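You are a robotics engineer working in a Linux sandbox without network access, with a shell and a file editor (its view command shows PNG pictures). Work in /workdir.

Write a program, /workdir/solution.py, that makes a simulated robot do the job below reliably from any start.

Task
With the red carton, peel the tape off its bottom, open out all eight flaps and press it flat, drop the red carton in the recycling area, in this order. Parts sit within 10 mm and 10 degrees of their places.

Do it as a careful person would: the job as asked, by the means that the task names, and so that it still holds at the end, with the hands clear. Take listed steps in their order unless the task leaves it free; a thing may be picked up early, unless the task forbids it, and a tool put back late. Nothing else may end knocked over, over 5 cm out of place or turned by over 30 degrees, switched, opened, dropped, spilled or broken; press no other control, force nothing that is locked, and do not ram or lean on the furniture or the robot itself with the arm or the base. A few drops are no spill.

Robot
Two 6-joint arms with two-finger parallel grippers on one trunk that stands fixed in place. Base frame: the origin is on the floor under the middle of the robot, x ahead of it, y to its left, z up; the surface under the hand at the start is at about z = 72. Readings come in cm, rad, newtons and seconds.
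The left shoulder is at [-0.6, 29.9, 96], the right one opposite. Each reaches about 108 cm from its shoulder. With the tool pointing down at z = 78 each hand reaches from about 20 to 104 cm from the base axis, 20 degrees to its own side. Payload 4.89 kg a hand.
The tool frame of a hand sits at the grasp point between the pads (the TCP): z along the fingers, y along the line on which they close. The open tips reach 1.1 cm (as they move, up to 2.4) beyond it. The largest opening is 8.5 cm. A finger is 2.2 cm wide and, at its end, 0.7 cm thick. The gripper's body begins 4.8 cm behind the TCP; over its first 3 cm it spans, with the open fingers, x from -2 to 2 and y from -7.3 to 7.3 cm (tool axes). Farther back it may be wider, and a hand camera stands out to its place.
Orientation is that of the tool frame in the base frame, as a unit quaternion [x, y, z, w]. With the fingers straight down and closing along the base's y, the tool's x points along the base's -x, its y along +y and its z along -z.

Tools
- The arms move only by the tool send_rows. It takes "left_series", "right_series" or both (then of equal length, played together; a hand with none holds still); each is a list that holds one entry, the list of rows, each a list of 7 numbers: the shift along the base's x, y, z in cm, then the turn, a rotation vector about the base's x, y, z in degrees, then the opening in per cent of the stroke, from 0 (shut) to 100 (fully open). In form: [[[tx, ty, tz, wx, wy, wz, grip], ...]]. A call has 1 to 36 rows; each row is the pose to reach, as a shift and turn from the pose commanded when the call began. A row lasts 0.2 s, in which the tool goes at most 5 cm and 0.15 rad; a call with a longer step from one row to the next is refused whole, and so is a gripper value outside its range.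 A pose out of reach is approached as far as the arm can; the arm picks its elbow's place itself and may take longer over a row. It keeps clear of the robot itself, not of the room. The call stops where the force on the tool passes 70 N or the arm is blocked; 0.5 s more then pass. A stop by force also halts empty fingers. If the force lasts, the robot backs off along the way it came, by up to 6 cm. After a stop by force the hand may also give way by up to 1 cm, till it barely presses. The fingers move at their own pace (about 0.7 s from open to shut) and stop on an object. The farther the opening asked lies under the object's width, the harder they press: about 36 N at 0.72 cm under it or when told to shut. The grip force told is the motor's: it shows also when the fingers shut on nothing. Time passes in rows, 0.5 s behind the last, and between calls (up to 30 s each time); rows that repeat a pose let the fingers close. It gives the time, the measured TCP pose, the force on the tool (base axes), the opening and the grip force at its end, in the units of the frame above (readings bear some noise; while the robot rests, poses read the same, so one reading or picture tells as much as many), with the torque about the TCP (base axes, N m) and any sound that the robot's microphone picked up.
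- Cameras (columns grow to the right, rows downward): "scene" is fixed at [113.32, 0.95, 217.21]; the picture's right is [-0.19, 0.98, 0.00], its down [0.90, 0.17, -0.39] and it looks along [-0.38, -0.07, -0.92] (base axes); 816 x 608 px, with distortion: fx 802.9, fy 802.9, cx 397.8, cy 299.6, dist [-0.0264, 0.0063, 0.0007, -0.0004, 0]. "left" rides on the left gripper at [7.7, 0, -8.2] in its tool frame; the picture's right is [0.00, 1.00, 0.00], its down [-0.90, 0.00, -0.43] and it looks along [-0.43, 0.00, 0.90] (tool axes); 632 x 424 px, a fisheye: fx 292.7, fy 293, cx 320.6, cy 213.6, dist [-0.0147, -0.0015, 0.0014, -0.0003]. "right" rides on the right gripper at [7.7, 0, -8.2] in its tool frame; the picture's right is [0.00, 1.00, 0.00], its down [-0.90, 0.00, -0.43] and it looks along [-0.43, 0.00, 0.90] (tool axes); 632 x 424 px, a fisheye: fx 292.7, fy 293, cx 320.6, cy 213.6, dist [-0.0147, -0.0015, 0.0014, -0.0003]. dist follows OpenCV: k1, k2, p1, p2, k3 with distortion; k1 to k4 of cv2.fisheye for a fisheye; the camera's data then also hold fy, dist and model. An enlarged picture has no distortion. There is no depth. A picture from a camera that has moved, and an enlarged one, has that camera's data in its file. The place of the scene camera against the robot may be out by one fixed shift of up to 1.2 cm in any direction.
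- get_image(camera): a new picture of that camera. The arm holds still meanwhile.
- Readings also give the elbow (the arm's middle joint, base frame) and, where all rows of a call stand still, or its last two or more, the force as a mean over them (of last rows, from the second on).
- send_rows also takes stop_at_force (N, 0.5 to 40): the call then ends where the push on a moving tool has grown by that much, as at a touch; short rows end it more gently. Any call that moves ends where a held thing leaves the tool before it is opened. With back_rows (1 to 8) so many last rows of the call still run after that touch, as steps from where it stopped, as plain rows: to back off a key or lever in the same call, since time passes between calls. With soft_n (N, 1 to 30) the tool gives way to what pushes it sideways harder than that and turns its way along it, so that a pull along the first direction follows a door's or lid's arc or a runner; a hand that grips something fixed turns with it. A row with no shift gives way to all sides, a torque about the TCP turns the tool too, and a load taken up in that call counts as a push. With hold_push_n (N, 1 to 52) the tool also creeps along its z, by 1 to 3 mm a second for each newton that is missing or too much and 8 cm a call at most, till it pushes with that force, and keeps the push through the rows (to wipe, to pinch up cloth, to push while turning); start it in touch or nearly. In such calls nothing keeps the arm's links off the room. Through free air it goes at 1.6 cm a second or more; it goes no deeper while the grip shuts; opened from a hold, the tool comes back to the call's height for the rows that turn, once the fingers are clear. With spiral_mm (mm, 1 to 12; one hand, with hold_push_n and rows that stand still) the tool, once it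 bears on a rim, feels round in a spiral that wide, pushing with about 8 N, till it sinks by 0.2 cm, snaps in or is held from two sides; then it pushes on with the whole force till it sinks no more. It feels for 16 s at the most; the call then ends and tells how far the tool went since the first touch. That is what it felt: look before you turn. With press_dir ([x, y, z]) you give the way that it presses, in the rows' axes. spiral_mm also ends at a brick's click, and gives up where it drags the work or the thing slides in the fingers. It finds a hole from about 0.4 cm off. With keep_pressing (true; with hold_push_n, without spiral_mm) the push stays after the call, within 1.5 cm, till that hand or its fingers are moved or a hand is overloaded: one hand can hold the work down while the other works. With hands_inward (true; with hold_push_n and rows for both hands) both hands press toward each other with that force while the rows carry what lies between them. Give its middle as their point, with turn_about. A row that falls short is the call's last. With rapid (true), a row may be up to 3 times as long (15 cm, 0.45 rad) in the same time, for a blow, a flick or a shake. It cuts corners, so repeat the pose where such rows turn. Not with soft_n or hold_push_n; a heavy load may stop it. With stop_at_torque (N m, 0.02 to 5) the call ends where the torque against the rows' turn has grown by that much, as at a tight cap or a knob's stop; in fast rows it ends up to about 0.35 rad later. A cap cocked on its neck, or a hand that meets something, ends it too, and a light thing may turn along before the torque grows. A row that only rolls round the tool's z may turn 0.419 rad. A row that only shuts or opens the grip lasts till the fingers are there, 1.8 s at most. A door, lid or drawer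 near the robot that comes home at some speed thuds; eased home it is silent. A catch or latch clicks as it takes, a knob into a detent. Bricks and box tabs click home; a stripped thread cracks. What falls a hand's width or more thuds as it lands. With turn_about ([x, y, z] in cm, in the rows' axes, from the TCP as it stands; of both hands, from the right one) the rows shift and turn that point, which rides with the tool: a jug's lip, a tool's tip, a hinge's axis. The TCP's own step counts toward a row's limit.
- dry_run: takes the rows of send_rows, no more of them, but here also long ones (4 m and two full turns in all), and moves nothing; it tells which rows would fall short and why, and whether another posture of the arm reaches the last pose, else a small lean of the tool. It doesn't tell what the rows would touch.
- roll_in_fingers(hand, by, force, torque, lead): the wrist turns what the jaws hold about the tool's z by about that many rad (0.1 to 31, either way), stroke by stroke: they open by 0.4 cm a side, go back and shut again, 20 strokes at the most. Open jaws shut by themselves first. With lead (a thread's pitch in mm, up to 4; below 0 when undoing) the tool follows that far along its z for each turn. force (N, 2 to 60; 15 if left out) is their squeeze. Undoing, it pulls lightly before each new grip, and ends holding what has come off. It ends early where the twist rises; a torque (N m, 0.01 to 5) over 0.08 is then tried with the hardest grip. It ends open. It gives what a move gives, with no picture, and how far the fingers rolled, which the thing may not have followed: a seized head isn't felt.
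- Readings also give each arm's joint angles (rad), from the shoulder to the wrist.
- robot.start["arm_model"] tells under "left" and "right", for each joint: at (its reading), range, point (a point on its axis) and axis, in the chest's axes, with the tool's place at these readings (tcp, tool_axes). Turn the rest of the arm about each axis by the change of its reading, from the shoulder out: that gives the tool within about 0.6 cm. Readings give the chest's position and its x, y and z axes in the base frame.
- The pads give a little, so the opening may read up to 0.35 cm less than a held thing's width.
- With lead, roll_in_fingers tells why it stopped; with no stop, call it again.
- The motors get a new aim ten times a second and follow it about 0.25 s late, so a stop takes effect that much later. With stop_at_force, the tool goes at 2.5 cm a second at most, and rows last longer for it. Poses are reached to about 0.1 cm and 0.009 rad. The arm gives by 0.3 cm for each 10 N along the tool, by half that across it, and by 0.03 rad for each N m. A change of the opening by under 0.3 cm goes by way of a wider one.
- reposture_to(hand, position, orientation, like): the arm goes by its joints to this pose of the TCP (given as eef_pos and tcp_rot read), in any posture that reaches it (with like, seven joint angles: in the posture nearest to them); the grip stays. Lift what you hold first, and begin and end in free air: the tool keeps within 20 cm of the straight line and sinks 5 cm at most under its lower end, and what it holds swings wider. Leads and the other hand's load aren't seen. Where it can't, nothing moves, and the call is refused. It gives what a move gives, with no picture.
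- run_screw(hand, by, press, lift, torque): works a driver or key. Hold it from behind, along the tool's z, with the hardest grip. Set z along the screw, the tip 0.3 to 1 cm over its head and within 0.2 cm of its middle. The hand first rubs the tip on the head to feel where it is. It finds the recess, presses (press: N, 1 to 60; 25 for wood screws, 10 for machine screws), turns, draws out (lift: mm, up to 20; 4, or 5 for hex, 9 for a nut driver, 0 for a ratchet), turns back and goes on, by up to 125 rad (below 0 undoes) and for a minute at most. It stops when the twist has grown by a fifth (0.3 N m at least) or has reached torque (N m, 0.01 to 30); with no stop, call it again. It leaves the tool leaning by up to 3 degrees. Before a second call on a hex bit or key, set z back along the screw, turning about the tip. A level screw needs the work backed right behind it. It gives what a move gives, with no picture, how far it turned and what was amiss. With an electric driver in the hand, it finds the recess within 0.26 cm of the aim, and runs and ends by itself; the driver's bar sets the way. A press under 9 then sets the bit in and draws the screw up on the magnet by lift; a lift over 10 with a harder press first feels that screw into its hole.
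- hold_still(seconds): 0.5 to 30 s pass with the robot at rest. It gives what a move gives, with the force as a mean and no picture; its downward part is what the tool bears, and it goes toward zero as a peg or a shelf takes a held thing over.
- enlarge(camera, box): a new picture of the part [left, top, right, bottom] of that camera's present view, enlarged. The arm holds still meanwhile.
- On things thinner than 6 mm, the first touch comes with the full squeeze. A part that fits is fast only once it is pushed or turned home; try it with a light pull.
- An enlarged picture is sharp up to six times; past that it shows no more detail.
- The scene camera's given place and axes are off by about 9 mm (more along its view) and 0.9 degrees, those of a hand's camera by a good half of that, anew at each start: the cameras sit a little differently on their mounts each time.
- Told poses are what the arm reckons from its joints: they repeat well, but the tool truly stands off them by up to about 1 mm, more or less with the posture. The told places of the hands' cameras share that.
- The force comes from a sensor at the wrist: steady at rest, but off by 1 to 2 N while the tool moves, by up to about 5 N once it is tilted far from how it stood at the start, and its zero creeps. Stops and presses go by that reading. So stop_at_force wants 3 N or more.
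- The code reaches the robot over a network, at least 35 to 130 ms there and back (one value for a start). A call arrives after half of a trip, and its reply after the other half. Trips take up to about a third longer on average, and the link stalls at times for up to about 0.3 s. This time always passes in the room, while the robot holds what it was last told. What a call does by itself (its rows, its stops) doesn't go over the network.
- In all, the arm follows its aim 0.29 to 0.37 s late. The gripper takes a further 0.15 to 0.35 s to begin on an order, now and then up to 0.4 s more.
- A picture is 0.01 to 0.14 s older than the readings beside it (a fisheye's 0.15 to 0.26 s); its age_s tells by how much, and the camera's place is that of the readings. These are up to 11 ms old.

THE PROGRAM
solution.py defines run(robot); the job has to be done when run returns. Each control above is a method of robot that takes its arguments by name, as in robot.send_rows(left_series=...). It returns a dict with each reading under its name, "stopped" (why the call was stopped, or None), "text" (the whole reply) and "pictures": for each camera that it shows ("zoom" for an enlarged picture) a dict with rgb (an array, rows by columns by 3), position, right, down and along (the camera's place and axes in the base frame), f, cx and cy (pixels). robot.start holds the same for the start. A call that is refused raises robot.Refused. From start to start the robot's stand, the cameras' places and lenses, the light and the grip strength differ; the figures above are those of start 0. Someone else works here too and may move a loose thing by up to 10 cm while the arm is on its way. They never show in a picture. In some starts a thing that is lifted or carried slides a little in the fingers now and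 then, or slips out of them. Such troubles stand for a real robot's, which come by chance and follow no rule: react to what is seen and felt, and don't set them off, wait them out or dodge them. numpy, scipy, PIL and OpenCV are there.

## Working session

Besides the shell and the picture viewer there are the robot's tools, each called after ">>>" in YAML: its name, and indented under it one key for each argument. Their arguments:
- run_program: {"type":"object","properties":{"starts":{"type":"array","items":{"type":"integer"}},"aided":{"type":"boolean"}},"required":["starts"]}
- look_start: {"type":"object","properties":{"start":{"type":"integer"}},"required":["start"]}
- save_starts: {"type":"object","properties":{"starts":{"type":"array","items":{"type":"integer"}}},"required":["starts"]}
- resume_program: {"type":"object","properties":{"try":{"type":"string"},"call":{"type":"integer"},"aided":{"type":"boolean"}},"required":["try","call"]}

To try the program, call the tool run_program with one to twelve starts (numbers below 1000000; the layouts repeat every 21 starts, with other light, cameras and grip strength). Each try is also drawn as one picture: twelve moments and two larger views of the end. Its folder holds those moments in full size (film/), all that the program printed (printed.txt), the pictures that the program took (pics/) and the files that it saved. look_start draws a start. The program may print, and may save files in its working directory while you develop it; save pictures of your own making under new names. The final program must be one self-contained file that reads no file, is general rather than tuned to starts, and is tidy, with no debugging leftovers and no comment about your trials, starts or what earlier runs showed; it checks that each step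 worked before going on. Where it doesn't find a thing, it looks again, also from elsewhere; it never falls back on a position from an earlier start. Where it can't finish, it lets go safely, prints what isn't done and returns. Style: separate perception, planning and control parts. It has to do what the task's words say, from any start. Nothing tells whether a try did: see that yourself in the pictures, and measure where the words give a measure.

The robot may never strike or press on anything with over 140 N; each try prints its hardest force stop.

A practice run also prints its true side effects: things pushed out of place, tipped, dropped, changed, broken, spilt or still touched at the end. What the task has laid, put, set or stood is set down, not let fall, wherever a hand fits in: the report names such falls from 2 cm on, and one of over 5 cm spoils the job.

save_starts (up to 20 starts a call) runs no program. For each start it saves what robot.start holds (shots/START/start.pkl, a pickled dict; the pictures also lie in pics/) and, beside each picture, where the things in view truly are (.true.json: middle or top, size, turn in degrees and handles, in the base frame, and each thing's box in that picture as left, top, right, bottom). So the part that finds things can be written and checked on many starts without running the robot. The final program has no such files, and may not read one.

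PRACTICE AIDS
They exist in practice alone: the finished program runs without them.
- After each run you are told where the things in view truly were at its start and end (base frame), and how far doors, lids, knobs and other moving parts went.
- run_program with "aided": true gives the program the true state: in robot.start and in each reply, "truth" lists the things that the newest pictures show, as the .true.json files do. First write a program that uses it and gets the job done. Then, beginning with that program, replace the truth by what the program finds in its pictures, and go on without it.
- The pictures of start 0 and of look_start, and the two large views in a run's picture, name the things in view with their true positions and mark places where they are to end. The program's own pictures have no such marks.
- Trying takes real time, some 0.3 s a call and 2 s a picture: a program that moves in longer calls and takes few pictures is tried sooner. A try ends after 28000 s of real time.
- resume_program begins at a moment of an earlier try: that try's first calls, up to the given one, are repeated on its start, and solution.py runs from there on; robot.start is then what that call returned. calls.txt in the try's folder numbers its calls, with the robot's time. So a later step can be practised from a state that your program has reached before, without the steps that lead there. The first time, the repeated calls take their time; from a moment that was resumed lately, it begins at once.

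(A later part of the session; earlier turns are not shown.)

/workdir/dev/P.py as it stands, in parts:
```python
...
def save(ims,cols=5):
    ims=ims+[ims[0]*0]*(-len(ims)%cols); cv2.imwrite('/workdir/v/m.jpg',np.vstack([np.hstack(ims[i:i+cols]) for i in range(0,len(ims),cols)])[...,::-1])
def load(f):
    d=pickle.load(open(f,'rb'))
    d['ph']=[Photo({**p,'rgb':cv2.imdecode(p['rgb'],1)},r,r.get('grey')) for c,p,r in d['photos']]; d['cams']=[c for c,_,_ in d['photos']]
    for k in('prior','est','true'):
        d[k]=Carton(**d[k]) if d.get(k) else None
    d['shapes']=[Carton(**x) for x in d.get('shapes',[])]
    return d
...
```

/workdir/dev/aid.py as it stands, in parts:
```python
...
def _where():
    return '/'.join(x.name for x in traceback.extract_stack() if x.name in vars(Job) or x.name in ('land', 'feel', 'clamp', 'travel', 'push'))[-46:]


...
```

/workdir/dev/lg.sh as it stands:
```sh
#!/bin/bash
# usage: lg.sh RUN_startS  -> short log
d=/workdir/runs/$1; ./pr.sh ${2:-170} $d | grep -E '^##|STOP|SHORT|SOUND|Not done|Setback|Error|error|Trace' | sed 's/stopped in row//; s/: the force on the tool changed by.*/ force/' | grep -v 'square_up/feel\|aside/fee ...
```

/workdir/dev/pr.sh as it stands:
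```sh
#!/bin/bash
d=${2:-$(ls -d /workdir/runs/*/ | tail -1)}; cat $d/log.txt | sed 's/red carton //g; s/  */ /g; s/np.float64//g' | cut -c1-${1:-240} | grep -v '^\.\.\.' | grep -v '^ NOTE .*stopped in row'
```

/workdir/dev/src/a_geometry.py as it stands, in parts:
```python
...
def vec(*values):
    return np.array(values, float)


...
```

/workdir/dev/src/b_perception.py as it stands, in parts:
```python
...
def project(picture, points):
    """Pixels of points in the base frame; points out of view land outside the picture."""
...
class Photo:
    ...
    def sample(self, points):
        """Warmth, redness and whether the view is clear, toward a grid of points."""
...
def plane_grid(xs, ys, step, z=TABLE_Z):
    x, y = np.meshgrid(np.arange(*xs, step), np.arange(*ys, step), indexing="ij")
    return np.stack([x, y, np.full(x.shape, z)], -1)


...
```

>>> run_program:
  starts: [3,4,5,6,7,8]
  aided: true

```text
start 3: the program ran to its end; ended at 359 s after 198 calls; force stops 0; side effects: none; picture: runs/027_start3/film.png
truly, at the start (base frame, cm): red carton middle [59.0, -21.0, 80.8], turned -87.0 degrees; recycling area top [88.5, 12.0, 72.0], turned -90.0 degrees; red carton top front flap middle [55.2, -21.2, 91.9], turned to -53.3 degrees (shut 90.0, open 0.0); red carton top right flap middle [72.5, -26.3, 92.4], turned to 51.2 degrees (shut 90.0, open 0.0); red carton top left flap middle [71.9, -12.9, 93.7], turned to 27.4 degrees (shut 90.0, open 0.0); red carton side panel middle [72.7, -30.0, 80.8], turned to -0.0 degrees (shut 0.0, open 88.0); green-marked carton top front flap middle [88.3, -43.9, 95.6], turned to -1.0 degrees (shut 90.0, open 0.0); red carton bottom front flap middle [63.8, -20.8, 72.5], turned to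 89.9 degrees (shut 90.0, open 0.0); red carton far side panel middle [71.8, -10.7, 80.8], turned to 0.0 degrees (shut 0.0, open 88.0); red carton bottom right flap middle [72.5, -25.2, 72.2], turned to 90.2 degrees (shut 90.0, open 0.0)
truly, at the end (base frame, cm): red carton middle [100.3, 13.1, 72.7], turned 0.0 degrees; recycling area top [88.5, 12.0, 72.0], turned -90.0 degrees; green-marked carton top front flap middle [88.3, -43.9, 95.6], turned to -1.0 degrees (shut 90.0, open 0.0)
truly, parts that move: red carton top front flap turns from 90 (shut) to 0 (open) degrees: -53.3 at the start, -56 to 0.3 on the way, -1.4 at the end; red carton top right flap turns from 90 (shut) to 0 (open) degrees: 51.2 at the start, -0.1 to 51.8 on the way, 1.4 at the end; red carton top left flap turns from 90 (shut) to 0 (open) degrees: 27.4 at the start, -91 to 27.4 on the way, 0.1 at the end; red carton side panel turns from 0 (shut) to 88 (open) degrees: -0 at the start, -1.5 to 88.5 on the way, 88.5 at the end; green-marked carton top front flap turns from 90 (shut) to 0 (open) degrees: -1 at the start, -1 to -1 on the way, -1 at the end; red carton bottom front flap turns from 90 (shut) to 0 (open) degrees: 89.9 at the start, -5.3 to 90.1 on the way, -0.2 at the end; red carton far side panel turns from 0 (shut) to 88 (open) degrees: 0 at the start, -1.5 to 88.5 on the way, 88.5 at the end; red carton bottom right flap turns from 90 (shut) to 0 (open) degrees: 90.2 at the start, -0 to 90.2 on the way, 0.2 at the end
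The red carton lies flat in the recycling area.

start 4: the program ran to its end; ended at 346 s after 198 calls; force stops 0; side effects: none; picture: runs/027_start4/film.png
truly, at the start (base frame, cm): red carton middle [54.0, -11.0, 80.8], turned -87.0 degrees; recycling area top [83.5, 22.0, 72.0], turned -90.0 degrees; red carton top front flap middle [50.2, -11.2, 91.9], turned to -53.3 degrees (shut 90.0, open 0.0); red carton top left flap middle [66.9, -2.9, 93.7], turned to 27.4 degrees (shut 90.0, open 0.0); red carton top right flap middle [67.5, -16.3, 92.4], turned to 51.2 degrees (shut 90.0, open 0.0); green-marked carton top front flap middle [83.2, -33.9, 95.6], turned to -1.0 degrees (shut 90.0, open 0.0); red carton far side panel middle [66.8, -0.7, 80.8], turned to 0.0 degrees (shut 0.0, open 88.0); red carton side panel middle [67.7, -20.0, 80.8], turned to -0.0 degrees (shut 0.0, open 88.0)
truly, at the end (base frame, cm): red carton middle [95.7, 23.8, 72.7], turned 0.0 degrees; recycling area top [83.5, 22.0, 72.0], turned -90.0 degrees
truly, parts that move: red carton top front flap turns from 90 (shut) to 0 (open) degrees: -53.3 at the start, -55.1 to 0.3 on the way, -1.5 at the end; red carton top left flap turns from 90 (shut) to 0 (open) degrees: 27.4 at the start, -90.3 to 27.4 on the way, 0.1 at the end; red carton top right flap turns from 90 (shut) to 0 (open) degrees: 51.2 at the start, -0.1 to 51.7 on the way, 1.1 at the end; green-marked carton top front flap turns from 90 (shut) to 0 (open) degrees: -1 at the start, -1 to -1 on the way, -1 at the end; red carton far side panel turns from 0 (shut) to 88 (open) degrees: 0 at the start, -2 to 88.5 on the way, 88.5 at the end; red carton side panel turns from 0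 (shut) to 88 (open) degrees: -0 at the start, -1.9 to 88.5 on the way, 88.5 at the end; red carton top back flap turns from 90 (shut) to 0 (open) degrees: -28.7 at the start, -35.1 to -0 on the way, -0 at the end; foil-lined carton top front flap turns from 90 (shut) to 0 (open) degrees: -35 at the start, -35 to -35 on the way, -35 at the end
The red carton lies flat in the recycling area.

start 5: the program ran to its end; ended at 363 s after 196 calls; force stops 0; side effects: none; picture: runs/027_start5/film.png
truly, at the start (base frame, cm): red carton middle [64.0, -21.0, 80.8], turned -87.0 degrees; recycling area top [93.5, 12.0, 72.0], turned -90.0 degrees; red carton top front flap middle [60.2, -21.2, 91.9], turned to -53.3 degrees (shut 90.0, open 0.0); red carton top right flap middle [77.5, -26.3, 92.4], turned to 51.2 degrees (shut 90.0, open 0.0); green-marked carton top front flap middle [93.2, -44.0, 95.6], turned to -1.0 degrees (shut 90.0, open 0.0); red carton top left flap middle [76.9, -12.9, 93.7], turned to 27.4 degrees (shut 90.0, open 0.0); red carton side panel middle [77.7, -30.0, 80.8], turned to -0.0 degrees (shut 0.0, open 88.0); red carton far side panel middle [76.8, -10.8, 80.8], turned to 0.0 degrees (shut 0.0, open 88.0); foil-lined carton top front flap middle [93.3, -60.5, 90.6], turned to -35.0 degrees (shut 90.0, open 0.0); red carton top back flap middle [92.7, -19.7, 93.3], turned to -28.7 degrees (shut 90.0, open 0.0); green-marked carton middle [93.3, -44.0, 82.2], turned -94.0 degrees
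truly, at the end (base frame, cm): red carton middle [104.7, 13.7, 72.7], turned 1.0 degrees; recycling area top [93.5, 12.0, 72.0], turned -90.0 degrees; green-marked carton top front flap middle [93.2, -44.0, 95.6], turned to -1.0 degrees (shut 90.0, open 0.0)
truly, parts that move: red carton top front flap turns from 90 (shut) to 0 (open) degrees: -53.3 at the start, -56.2 to 0.3 on the way, -1 at the end; red carton top right flap turns from 90 (shut) to 0 (open) degrees: 51.2 at the start, -0.1 to 52.6 on the way, 0.9 at the end; green-marked carton top front flap turns from 90 (shut) to 0 (open) degrees: -1 at the start, -1 to -1 on the way, -1 at the end; red carton top left flap turns from 90 (shut) to 0 (open) degrees: 27.4 at the start, -89.7 to 27.4 on the way, 0.1 at the end; red carton side panel turns from 0 (shut) to 88 (open) degrees: -0 at the start, -1.7 to 88.5 on the way, 88.5 at the end; red carton far side panel turns from 0 (shut) to 88 (open) degrees: 0 at the start, -1.8 to 88.5 on the way, 88.5 at the end; foil-lined carton top front flap turns from 90 (shut) to 0 (open) degrees: -35 at the start, -35 to -35 on the way, -35 at the end; red carton top back flap turns from 90 (shut) to 0 (open) degrees: -28.7 at the start, -31 to -0 on the way, -0 at the end
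The red carton lies flat in the recycling area.

start 6: the program ran to its end; ended at 514 s after 324 calls; force stops 0; side effects: none; picture: runs/027_start6/film.png
truly, at the start (base frame, cm): red carton middle [59.0, -21.0, 80.8], turned -87.0 degrees; recycling area top [88.5, 12.0, 72.0], turned -90.0 degrees; red carton top front flap middle [55.2, -21.2, 91.9], turned to -53.3 degrees (shut 90.0, open 0.0); red carton top right flap middle [72.5, -26.3, 92.4], turned to 51.2 degrees (shut 90.0, open 0.0); red carton top left flap middle [71.9, -12.9, 93.7], turned to 27.4 degrees (shut 90.0, open 0.0); red carton side panel middle [72.7, -30.0, 80.8], turned to -0.0 degrees (shut 0.0, open 88.0); green-marked carton top front flap middle [88.3, -43.9, 95.6], turned to -1.0 degrees (shut 90.0, open 0.0); red carton top back flap middle [87.8, -19.6, 93.3], turned to -28.7 degrees (shut 90.0, open 0.0); red carton bottom front flap middle [63.8, -20.8, 72.5], turned to 89.9 degrees (shut 90.0, open 0.0); red carton far side panel middle [71.8, -10.7, 80.8], turned to 0.0 degrees (shut 0.0, open 88.0); red carton bottom right flap middle [72.5, -25.2, 72.2], turned to 90.2 degrees (shut 90.0, open 0.0); green-marked carton middle [88.3, -43.9, 82.2], turned -93.0 degrees; red carton end panel middle [85.5, -19.7, 80.7], turned to 0.0 degrees (shut 0.0, open 88.0); red carton tape length middle [72.2, -20.4, 72.0], turned to 0.4 degrees (shut 0.0, open 165.0); foil-lined carton top front flap middle [88.4, -60.5, 90.6], turned to -35.0 degrees (shut 90.0, open 0.0)
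truly, at the end (base frame, cm): red carton middle [100.6, 13.5, 72.7], turned 1.0 degrees; recycling area top [88.5, 12.0, 72.0], turned -90.0 degrees; green-marked carton top front flap middle [88.2, -44.0, 95.6], turned to -1.0 degrees (shut 90.0, open 0.0)
truly, parts that move: red carton top front flap turns from 90 (shut) to 0 (open) degrees: -53.3 at the start, -56.4 to 0.3 on the way, -1.4 at the end; red carton top right flap turns from 90 (shut) to 0 (open) degrees: 51.2 at the start, -0 to 51.5 on the way, 1.3 at the end; red carton top left flap turns from 90 (shut) to 0 (open) degrees: 27.4 at the start, -89.1 to 27.4 on the way, 0.1 at the end; red carton side panel turns from 0 (shut) to 88 (open) degrees: -0 at the start, -4.7 to 88.5 on the way, 88.5 at the end; green-marked carton top front flap turns from 90 (shut) to 0 (open) degrees: -1 at the start, -1 to -1 on the way, -1 at the end; red carton top back flap turns from 90 (shut) to 0 (open) degrees: -28.7 at the start, -58.8 to -0 on the way, -0 at the end; red carton bottom front flap turns from 90 (shut) to 0 (open) degrees: 89.9 at the start, -5.3 to 90.4 on the way, -0 at the end; red carton far side panel turns from 0 (shut) to 88 (open) degrees: 0 at the start, -4.7 to 88.5 on the way, 88.5 at the end
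Setback in fold_flat: the carton did not fold
Setback in fold_flat: the carton did not fold
Setback in fold_flat: the carton did not fold
The red carton lies flat in the recycling area.

start 7: the program ran to its end; ended at 340 s after 196 calls; force stops 0; side effects: none; picture: runs/027_start7/film.png
truly, at the start (base frame, cm): red carton middle [54.0, -11.0, 80.8], turned -87.0 degrees; recycling area top [83.5, 22.0, 72.0], turned -90.0 degrees; red carton top right flap middle [67.5, -16.3, 92.4], turned to 51.2 degrees (shut 90.0, open 0.0); red carton top left flap middle [66.9, -2.9, 93.7], turned to 27.4 degrees (shut 90.0, open 0.0); green-marked carton top front flap middle [83.2, -33.9, 95.6], turned to -1.0 degrees (shut 90.0, open 0.0); red carton top front flap middle [50.2, -11.2, 91.9], turned to -53.3 degrees (shut 90.0, open 0.0); red carton side panel middle [67.7, -20.0, 80.8], turned to -0.0 degrees (shut 0.0, open 88.0); red carton top back flap middle [82.8, -9.7, 93.3], turned to -28.7 degrees (shut 90.0, open 0.0); red carton far side panel middle [66.8, -0.7, 80.8], turned to 0.0 degrees (shut 0.0, open 88.0); foil-lined carton top front flap middle [83.4, -50.5, 90.6], turned to -35.0 degrees (shut 90.0, open 0.0); green-marked carton middle [83.3, -34.0, 82.2], turned -94.0 degrees; green-marked carton top left flap middle [96.3, -27.1, 96.0], turned to 3.0 degrees (shut 90.0, open 0.0); green-marked carton top right flap middle [95.3, -42.4, 96.0], turned to 1.0 degrees (shut 90.0, open 0.0)
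truly, at the end (base frame, cm): red carton middle [95.9, 24.5, 72.7], turned 0.0 degrees; recycling area top [83.5, 22.0, 72.0], turned -90.0 degrees
truly, parts that move: red carton top right flap turns from 90 (shut) to 0 (open) degrees: 51.2 at the start, -0.1 to 52.4 on the way, 1.9 at the end; red carton top left flap turns from 90 (shut) to 0 (open) degrees: 27.4 at the start, -90.8 to 27.4 on the way, 0.1 at the end; green-marked carton top front flap turns from 90 (shut) to 0 (open) degrees: -1 at the start, -1 to -1 on the way, -1 at the end; red carton top front flap turns from 90 (shut) to 0 (open) degrees: -53.3 at the start, -69.2 to 0.3 on the way, -1.9 at the end; red carton side panel turns from 0 (shut) to 88 (open) degrees: -0 at the start, -2.1 to 88.5 on the way, 88.5 at the end; red carton top back flap turns from 90 (shut) to 0 (open) degrees: -28.7 at the start, -30.9 to -0 on the way, -0 at the end; red carton far side panel turns from 0 (shut) to 88 (open) degrees: 0 at the start, -2.1 to 88.5 on the way, 88.5 at the end; foil-lined carton top front flap turns from 90 (shut) to 0 (open) degrees: -35 at the start, -35 to -35 on the way, -35 at the end
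The red carton lies flat in the recycling area.

start 8: the program ran to its end; ended at 355 s after 196 calls; force stops 0; side effects: none; picture: runs/027_start8/film.png
truly, at the start (base frame, cm): red carton middle [64.0, -21.0, 80.8], turned -87.0 degrees; recycling area top [93.5, 12.0, 72.0], turned -90.0 degrees; red carton top front flap middle [60.2, -21.2, 91.9], turned to -53.3 degrees (shut 90.0, open 0.0); red carton top right flap middle [77.5, -26.3, 92.4], turned to 51.2 degrees (shut 90.0, open 0.0); red carton top left flap middle [76.9, -12.9, 93.7], turned to 27.4 degrees (shut 90.0, open 0.0); red carton side panel middle [77.7, -30.0, 80.8], turned to -0.0 degrees (shut 0.0, open 88.0); red carton bottom front flap middle [68.8, -20.8, 72.5], turned to 89.9 degrees (shut 90.0, open 0.0); red carton far side panel middle [76.8, -10.8, 80.8], turned to 0.0 degrees (shut 0.0, open 88.0); green-marked carton top front flap middle [93.2, -44.0, 95.6], turned to -1.0 degrees (shut 90.0, open 0.0); red carton top back flap middle [92.7, -19.7, 93.3], turned to -28.7 degrees (shut 90.0, open 0.0)
truly, at the end (base frame, cm): red carton middle [105.5, 14.4, 72.7], turned 1.0 degrees; recycling area top [93.5, 12.0, 72.0], turned -90.0 degrees; green-marked carton top front flap middle [93.2, -44.0, 95.6], turned to -1.0 degrees (shut 90.0, open 0.0)
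truly, parts that move: red carton top front flap turns from 90 (shut) to 0 (open) degrees: -53.3 at the start, -54.2 to 0.2 on the way, -1 at the end; red carton top right flap turns from 90 (shut) to 0 (open) degrees: 51.2 at the start, -0 to 51.5 on the way, 1 at the end; red carton top left flap turns from 90 (shut) to 0 (open) degrees: 27.4 at the start, -89 to 27.4 on the way, 0.1 at the end; red carton side panel turns from 0 (shut) to 88 (open) degrees: -0 at the start, -1.6 to 88.5 on the way, 88.5 at the end; red carton bottom front flap turns from 90 (shut) to 0 (open) degrees: 89.9 at the start, -5.4 to 90.6 on the way, 0 at the end; red carton far side panel turns from 0 (shut) to 88 (open) degrees: 0 at the start, -1.6 to 88.5 on the way, 88.5 at the end; green-marked carton top front flap turns from 90 (shut) to 0 (open) degrees: -1 at the start, -1 to -1 on the way, -1 at the end; red carton top back flap turns from 90 (shut) to 0 (open) degrees: -28.7 at the start, -56.3 to -0 on the way, -0 at the end
The red carton lies flat in the recycling area.
```

```bash
cd /workdir/dev; ./pr.sh 150 /workdir/runs/027_start6 | grep -A22 'see14' | head -60; ./lg.sh 027_start6 | grep -E 'flap b|fold' | cut -c1-140 | head -40
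```

```text
## see14 flap bottom back 0.98 (67.38,-17.07,135.8)L sh-2 Tf-55 Tr46 Tb-42 Tl12 Bf-3 Br5 Bb-5 Bl-5
108 t210 persist/fold_flat/travel r[ 50.29 -32.27 123.99] F[ 0. -1.6 -0.1] w8.49 g0 
109 t212 persist/fold_flat/push l[ 62.61 -11.97 93.97] F[-3.3 -3.6 11.7] w0.00 g30 
110 t215 persist/fold_flat l[59.02 -8.87 93.99] F[-0.6 0. 2.9] w0.00 g31 STOP stopped in row 7 (left hand): the force on the tool changed by as much a
111 t217 persist/fold_flat l[ 58.97 -8.86 101.93] F[-0.4 -0.2 0.2] w0.00 g33 
112 t221 persist/fold_flat/locate/travel l[ 50.32 10.23 117.97] F[ 0.4 -2. -1.3] w8.53 g0 r[ 57.2 -24.26 117.69] F[ 0.1 -1. 0.4] w8.49 g0 
## see15 persist/fold_flat/locate 1.1s fit0.83 est (62.44,-14.50,137.3)L sh0 Tf-66
## true (65.10,-15.02,137.0)L sh14 tilt2 z72.4 Tf-55 Tb-35 Tl15 Bf-2 Bb2 Bl-4 err -2.67 0.52 0.3
## after fold_flat model (62.44,-14.50,137.3)L sh0 true (65.10,-15.02,137.0)L sh14 tilt2 z72.4 Tf-55 Tb-35 Tl15 Bf-2 Bb2 Bl-4 tape None None
Setback in fold_flat: the carton did not fold
117 t226 persist r[ 55.5 -27.7 135.2] F[ 0.4 -1.5 -0.4] w8.49 g0 
118 t227 persist r[ 55.49 -27.69 135.2 ] F[ 0.5 -1.1 0. ] w8.49 g0 
119 t230 persist l[ 46.44 17.06 134.1 ] F[-0.1 -1.4 -1.2] w8.53 g0 
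120 t231 persist l[ 46.44 17.05 134.11] F[ 0.1 -1.5 -1.1] w8.53 g0 
121 t233 sist/fold_flat/open_flaps/secure/locate/travel l[ 49.97 9.94 118.25] F[ 0.1 -1.6 -0.6] w8.53 g0 r[ 57.25 -24.61 117.17] F[ 0.4 -1.1 0.2] w8.4
## see16 persist/fold_flat/open_flaps/secure/locate 0.3s fit0.90 est (62.56,-14.62,137.3)L sh0 Tf-66 Tr38 Tb40 Tl14
## true (65.10,-15.02,137.0)L sh14 tilt2 z72.4 Tf-55 Tb-35 Tl15 Bf-2 Br8 Bb2 Bl-4 err -2.55 0.40 0.3
124 t236 rsist/fold_flat/open_flaps/secure/slide/travel r[ 62.63 -14.59 104.68] F[-0.1 -0.4 0.2] w8.49 g0 
## see17 /fold_flat/open_flaps/secure/slide/still_there 0.2s fit0.91 est (62.56,-14.50,137.3)L sh0 
## true (65.16,-15.07,137.0)L sh14 tilt2 z72.4 Tf-55 Tr46 Tb-35 Tl15 Bf-2 Br8 Bb2 Bl-4 err -2.61 0.57 0.3
127 t237 persist/fold_flat/open_flaps/secure/slide/land r[ 62.55 -14.62 96.68] F[ 0.4 -0.7 -0.2] w8.49 g0 
128 t239 st/fold_flat/open_flaps/secure/slide/land/feel r[ 62.55 -14.61 92.94] F[ 0.6 -0.8 -0.4] w8.49 g0 
129 t241 st/fold_flat/open_flaps/secure/slide/land/push r[ 62.56 -14.62 92.32] F[-1.2 0.2 11.7] w8.56 g2 
## see07 flap bottom left -0.91 (67.70,-16.99,137.4)L sh-1 Tf-55 Tr48 Tb-46 Tl-7 Bf90 Br84 Bb90 Bl84
## see08 flap bottom left 0.74 (67.70,-16.99,137.4)L sh-1 Tf-55 Tr47 Tb-44 Tl-2 Bf90 Br84 Bb90 Bl-5
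## see09 flap bottom right -0.48 (67.70,-16.99,137.4)L sh-1 Tf-55 Tr47 Tb-44 Tl-1 Bf90 Br84 Bb90 Bl-5
## see10 flap bottom right 0.89 (67.70,-16.99,137.4)L sh-1 Tf-55 Tr47 Tb-43 Tl4 Bf90 Br11 Bb90 Bl-4
## see11 flap bottom front -0.92 (67.70,-16.99,137.4)L sh-1 Tf-55 Tr47 Tb-43 Tl5 Bf90 Br12 Bb90 Bl-4
## see12 flap bottom front 0.93 (67.94,-16.83,138.7)L sh-0 Tf-55 Tr46 Tb-43 Tl9 Bf-5 Br5 Bb104 Bl-5
## see13 flap bottom back -0.90 (67.94,-16.83,138.7)L sh-0 Tf-55 Tr46 Tb-42 Tl9 Bf-5 Br6 Bb104 Bl-5
## see14 flap bottom back 0.98 (67.38,-17.07,135.8)L sh-2 Tf-55 Tr46 Tb-42 Tl12 Bf-3 Br5 Bb-5 Bl-5
110 t215 persist/fold_flat l[59.02 -8.87 93.99] F[-0.6 0. 2.9] w0.00 g31 STOP  7 (left hand) force
## see15 persist/fold_flat/locate 1.1s fit0.83 est (62.44,-14.50,137.3)L sh0 Tf-66
## after fold_flat model (62.44,-14.50,137.3)L sh0 true (65.10,-15.02,137.0)L sh14 tilt2 z72.4 Tf-55 Tb-35 Tl15 Bf-2 Bb2 Bl-4 tape None None
Setback in fold_flat: the carton did not fold
## see16 persist/fold_flat/open_flaps/secure/locate 0.3s fit0.90 est (62.56,-14.62,137.3)L sh0 Tf-66 Tr38 Tb40 Tl14
## see17 /fold_flat/open_flaps/secure/slide/still_there 0.2s fit0.91 est (62.56,-14.50,137.3)L sh0 
## see18 persist/fold_flat/open_flaps/secure/locate 0.3s fit0.92 est (67.03,-16.82,138.2)L sh0 Tf-58 Tr-22 Tb63 Tl18
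## see20 flap bottom left 0.97 (67.79,-16.55,137.0)L sh-4 Tf-56 Tr45 Tb-33 Tl16 Bf-2 Br8 Bb0 Bl-3
## see21 flap bottom right 0.85 (67.79,-16.55,137.0)L sh-4 Tf-56 Tr45 Tb-33 Tl16 Bf-2 Br8 Bb0 Bl-3
## see22 flap bottom front 0.95 (67.79,-16.55,137.0)L sh-4 Tf-56 Tr45 Tb-33 Tl16 Bf-2 Br8 Bb0 Bl-3
## see23 flap bottom back 0.67 (67.79,-16.55,137.0)L sh-4 Tf-56 Tr45 Tb-33 Tl16 Bf-2 Br8 Bb0 Bl-3
154 t273 persist/fold_flat l[58.91 -8.46 93.77] F[-0.1 0. 2.2] w0.00 g31 STOP  7 (left hand) force
## see24 persist/fold_flat/locate 1.0s fit0.91 est (63.80,-14.17,138.0)L sh0 Tf-66
## after fold_flat model (63.80,-14.17,138.0)L sh0 true (66.04,-14.76,137.8)L sh12 tilt1 z72.2 Tb-26 Tl18 Bf-1 Br9 Bb0 Bl-3 tape None None
Setback in fold_flat: the carton did not fold
## see25 persist/fold_flat/open_flaps/secure/locate 0.3s fit0.91 est (63.80,-14.17,138.0)L sh0 Tf-66 Tr20 Tb63 Tl18
## see26 /fold_flat/open_flaps/secure/slide/still_there 0.2s fit0.92 est (63.80,-14.05,138.0)L sh0 
## see27 persist/fold_flat/open_flaps/secure/locate 0.3s fit0.94 est (67.33,-16.95,138.2)L sh0 Tf-56 Tr-36 Tb-27 Tl21
## see29 flap bottom left 0.98 (67.87,-16.42,137.8)L sh-4 Tf-56 Tr45 Tb-25 Tl19 Bf-1 Br9 Bb0 Bl-2
## see30 flap bottom right 0.81 (67.87,-16.42,137.8)L sh-4 Tf-56 Tr45 Tb-25 Tl19 Bf-1 Br9 Bb0 Bl-2
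## see31 flap bottom front 0.86 (67.87,-16.42,137.8)L sh-4 Tf-56 Tr45 Tb-25 Tl19 Bf-1 Br9 Bb0 Bl-2
## see32 flap bottom back 0.79 (67.86,-16.43,137.4)L sh-4 Tf-56 Tr45 Tb-25 Tl19 Bf-1 Br9 Bb0 Bl-2
198 t330 persist/fold_flat l[58.63 -8.07 93.55] F[-0.3 -0.2 0.4] w0.00 g32 STOP  7 (left hand) force
## see33 persist/fold_flat/locate 1.1s fit0.88 est (63.51,-13.86,137.5)L sh0 Tf-62
## after fold_flat model (63.51,-13.86,137.5)L sh0 true (65.51,-14.35,138.2)L sh15 tilt1 z72.1 Tb-13 Tl21 Bf-2 Br9 Bb0 Bl-2 tape None None
Setback in fold_flat: the carton did not fold
## see34 persist/fold_flat/open_flaps/secure/locate 0.3s fit0.90 est (63.39,-13.74,137.5)L sh0 Tf-62 Tr28 Tb63 Tl24
## see35 /fold_flat/open_flaps/secure/slide/still_there 0.2s fit0.91 est (63.27,-13.32,138.4)L sh0 
## see36 persist/fold_flat/open_flaps/secure/locate 0.3s fit0.94 est (67.42,-17.05,139.1)L sh0 Tf-57 Tr-2 Tb-16 Tl24
## see38 flap bottom left 0.97 (67.87,-16.52,138.7)L sh-4 Tf-56 Tr44 Tb-13 Tl21 Bf-2 Br10 Bb-0 Bl-2
## see39 flap bottom right 0.79 (67.87,-16.52,138.7)L sh-4 Tf-56 Tr44 Tb-13 Tl21 Bf-1 Br10 Bb0 Bl-2
## see40 flap bottom front 0.83 (67.87,-16.52,138.2)L sh-4 Tf-56 Tr44 Tb-13 Tl21 Bf-1 Br10 Bb0 Bl-2
```

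```bash
cd /workdir/dev; for s in 3 4 5 7 8; do echo == $s; grep -h 'table' /workdir/runs/027_start$s/log.txt;  ./pr.sh 150 /workdir/runs/027_start$s | grep -E ' fold_flat' | grep -v travel| cut -c1-120; done
```

```text
== 3
## table [59.12 38.88 72.  ] [60.5 38.  72. ]
## after fold_flat model (61.24,-11.73,138.8)L sh88 true None tilt0 z0.0 tape None None
== 4
## table [54.38 49.38 72.  ] [55.5 48.  72. ]
## after fold_flat model (59.30,-0.55,133.7)L sh88 true None tilt0 z0.0 tape None None
== 5
## table [64.12 39.88 72.  ] [65.5 38.  72. ]
## after fold_flat model (67.30,-11.08,133.5)L sh88 true None tilt0 z0.0 tape None None
== 7
## table [54.38 51.12 72.  ] [55.5 48.  72. ]
## after fold_flat model (59.67,1.77,132.9)L sh88 true None tilt0 z0.0 tape None None
== 8
## table [64.88 39.38 72.  ] [65.5 38.  72. ]
## after fold_flat model (67.05,-11.87,136.1)L sh88 true None tilt0 z0.0 tape None None
```

```bash
cd /workdir/dev; sed -i "s/if x.name in vars(Job) or/if x.name in vars(Job) and x.name != 'persist' or/" aid.py; for s in 3 4 5 6 7 8; do echo == $s;  ./pr.sh 190 /workdir/runs/027_start$s | grep -E 'persist/fold_flat l|after tip_over|after square|after press|see06' | head -5| sed 's/persist.//; s/model.*true//; s/tape.*//' | cut -c1-120; done
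python3 - <<'E'
from P import *
ims=[]
for st in (3,4,5,6,7,8):
    d=load('/workdir/runs/027_start%d/see01.pkl'%st); p=d['ph'][0]
    c=vec(*d['T']['recycling area']['top'])-vec(28,-26,0)
    g=plane_grid((-12,30),(-56,14),0.17)+c*vec(1,1,0); w,r,s=p.sample(g)
    rgb=cv2.remap(p.image,project(p.picture,g),None,cv2.INTER_LINEAR).clip(0,255)
    I=(rgb*1.3).clip(0,255).astype(np.uint8)
    cv2.circle(I,(int(56/.17),int(12/.17)),3,(255,0,0),-1); cv2.circle(I,(int(11/.17),int(11.5/.17)),3,(255,0,0),-1)
    ims.append(I[::-1,::-1])
save(ims,3)
E
```

```text
== 3
## after tip_over  (67.10,-16.70,137.0)L sh0 tilt0 z72.0 Tf-56 Tr51 Tb-31 Tl-21 Bf90 Br90 Bb90 Bl90 
## see06 peel_
## after square_up  (67.10,-16.70,137.0)L sh-0 tilt0 z72.0 Tf-56 Tr50 Tb-31 Tl-20 Br90 Bb90 Bl90 
112 t227 fold_flat l[53.42 -2.89 88.88] F[ 0.5 -0.3 0.7] w0.00 g28 
113 t228 fold_flat l[53.43 -2.8 96.91] F[-0.1 -0.3 0.3] w0.00 g28 
== 4
## after tip_over  (66.00,-6.30,137.0)L sh0 tilt0 z72.0 Tf-55 Tr51 Tb-35 Tl-21 Bf90 Br90 Bb90 Bl90 
## see06 peel_
## after square_up  (66.00,-6.30,137.0)L sh-0 tilt0 z72.0 Tf-55 Tr50 Tb-34 Tl-19 Br90 Bb90 Bl90 
112 t219 fold_flat l[52.55 7.21 88.91] F[ 0.5 -0.2 0.7] w0.00 g22 
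113 t220 fold_flat l[52.52 7.21 96.95] F[ 0.3 0.4 -1. ] w0.00 g21 
== 5
## after tip_over  (73.10,-16.50,137.0)L sh0 tilt0 z72.0 Tf-56 Tr51 Tb-31 Tl-20 Bf90 Br90 Bb90 Bl90 
## see06 peel_
## after square_up  (73.10,-16.60,137.0)L sh-0 tilt0 z72.0 Tf-56 Tr50 Tb-31 Tl-19 Br90 Bb90 Bl90 
110 t226 fold_flat l[60.2 -2.65 88.79] F[ 0. -0.4 -0.5] w0.00 g16 
111 t227 fold_flat l[60.19 -2.65 96.83] F[ 0. 0.3 -0.2] w0.00 g17 
== 6
## after tip_over  (67.50,-16.70,137.0)L sh0 tilt0 z72.0 Tf-56 Tr51 Tb-54 Tl-20 Bf90 Br90 Bb90 Bl90 
## see06 peel_
## after square_up  (67.50,-16.80,137.0)L sh-0 tilt0 z72.0 Tf-55 Tr50 Tb-51 Tl-19 Br90 Bb90 Bl90 
110 t215 fold_flat l[59.02 -8.87 93.99] F[-0.6 0. 2.9] w0.00 g31 STOP stopped in row 7 (left hand): the force on the too
111 t217 fold_flat l[ 58.97 -8.86 101.93] F[-0.4 -0.2 0.2] w0.00 g33 
== 7
## after tip_over  (67.10,-5.60,137.0)L sh0 tilt0 z72.0 Tf-69 Tr52 Tb-31 Tl-21 Bf90 Br90 Bb90 Bl90 
## see06 peel_
## after square_up  (67.10,-5.60,137.0)L sh-0 tilt0 z72.0 Tf-68 Tr51 Tb-30 Tl-20 Br90 Bl90 
110 t211 fold_flat l[59.35 3.97 93.43] F[-0.9 0.6 1.9] w0.00 g29 STOP stopped in row 7 (left hand): the force on the too
111 t213 fold_flat l[ 59.34 3.99 101.33] F[0.4 0. 0.1] w0.00 g31 
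== 8
## after tip_over  (73.40,-16.40,137.0)L sh0 tilt0 z72.0 Tf-54 Tr50 Tb-52 Tl-20 Bf90 Br90 Bb90 Bl90 
## see06 peel_
## after square_up  (73.40,-16.40,137.0)L sh-0 tilt0 z72.0 Tf-54 Tr50 Tb-50 Tl-19 Br90 Bb90 Bl90 
110 t221 fold_flat l[59.83 -3.47 88.72] F[ 0.5 -0.6 -0.1] w0.00 g20 
111 t223 fold_flat l[59.86 -3.49 96.69] F[-0.4 -0.2 -0.2] w0.00 g20 
```

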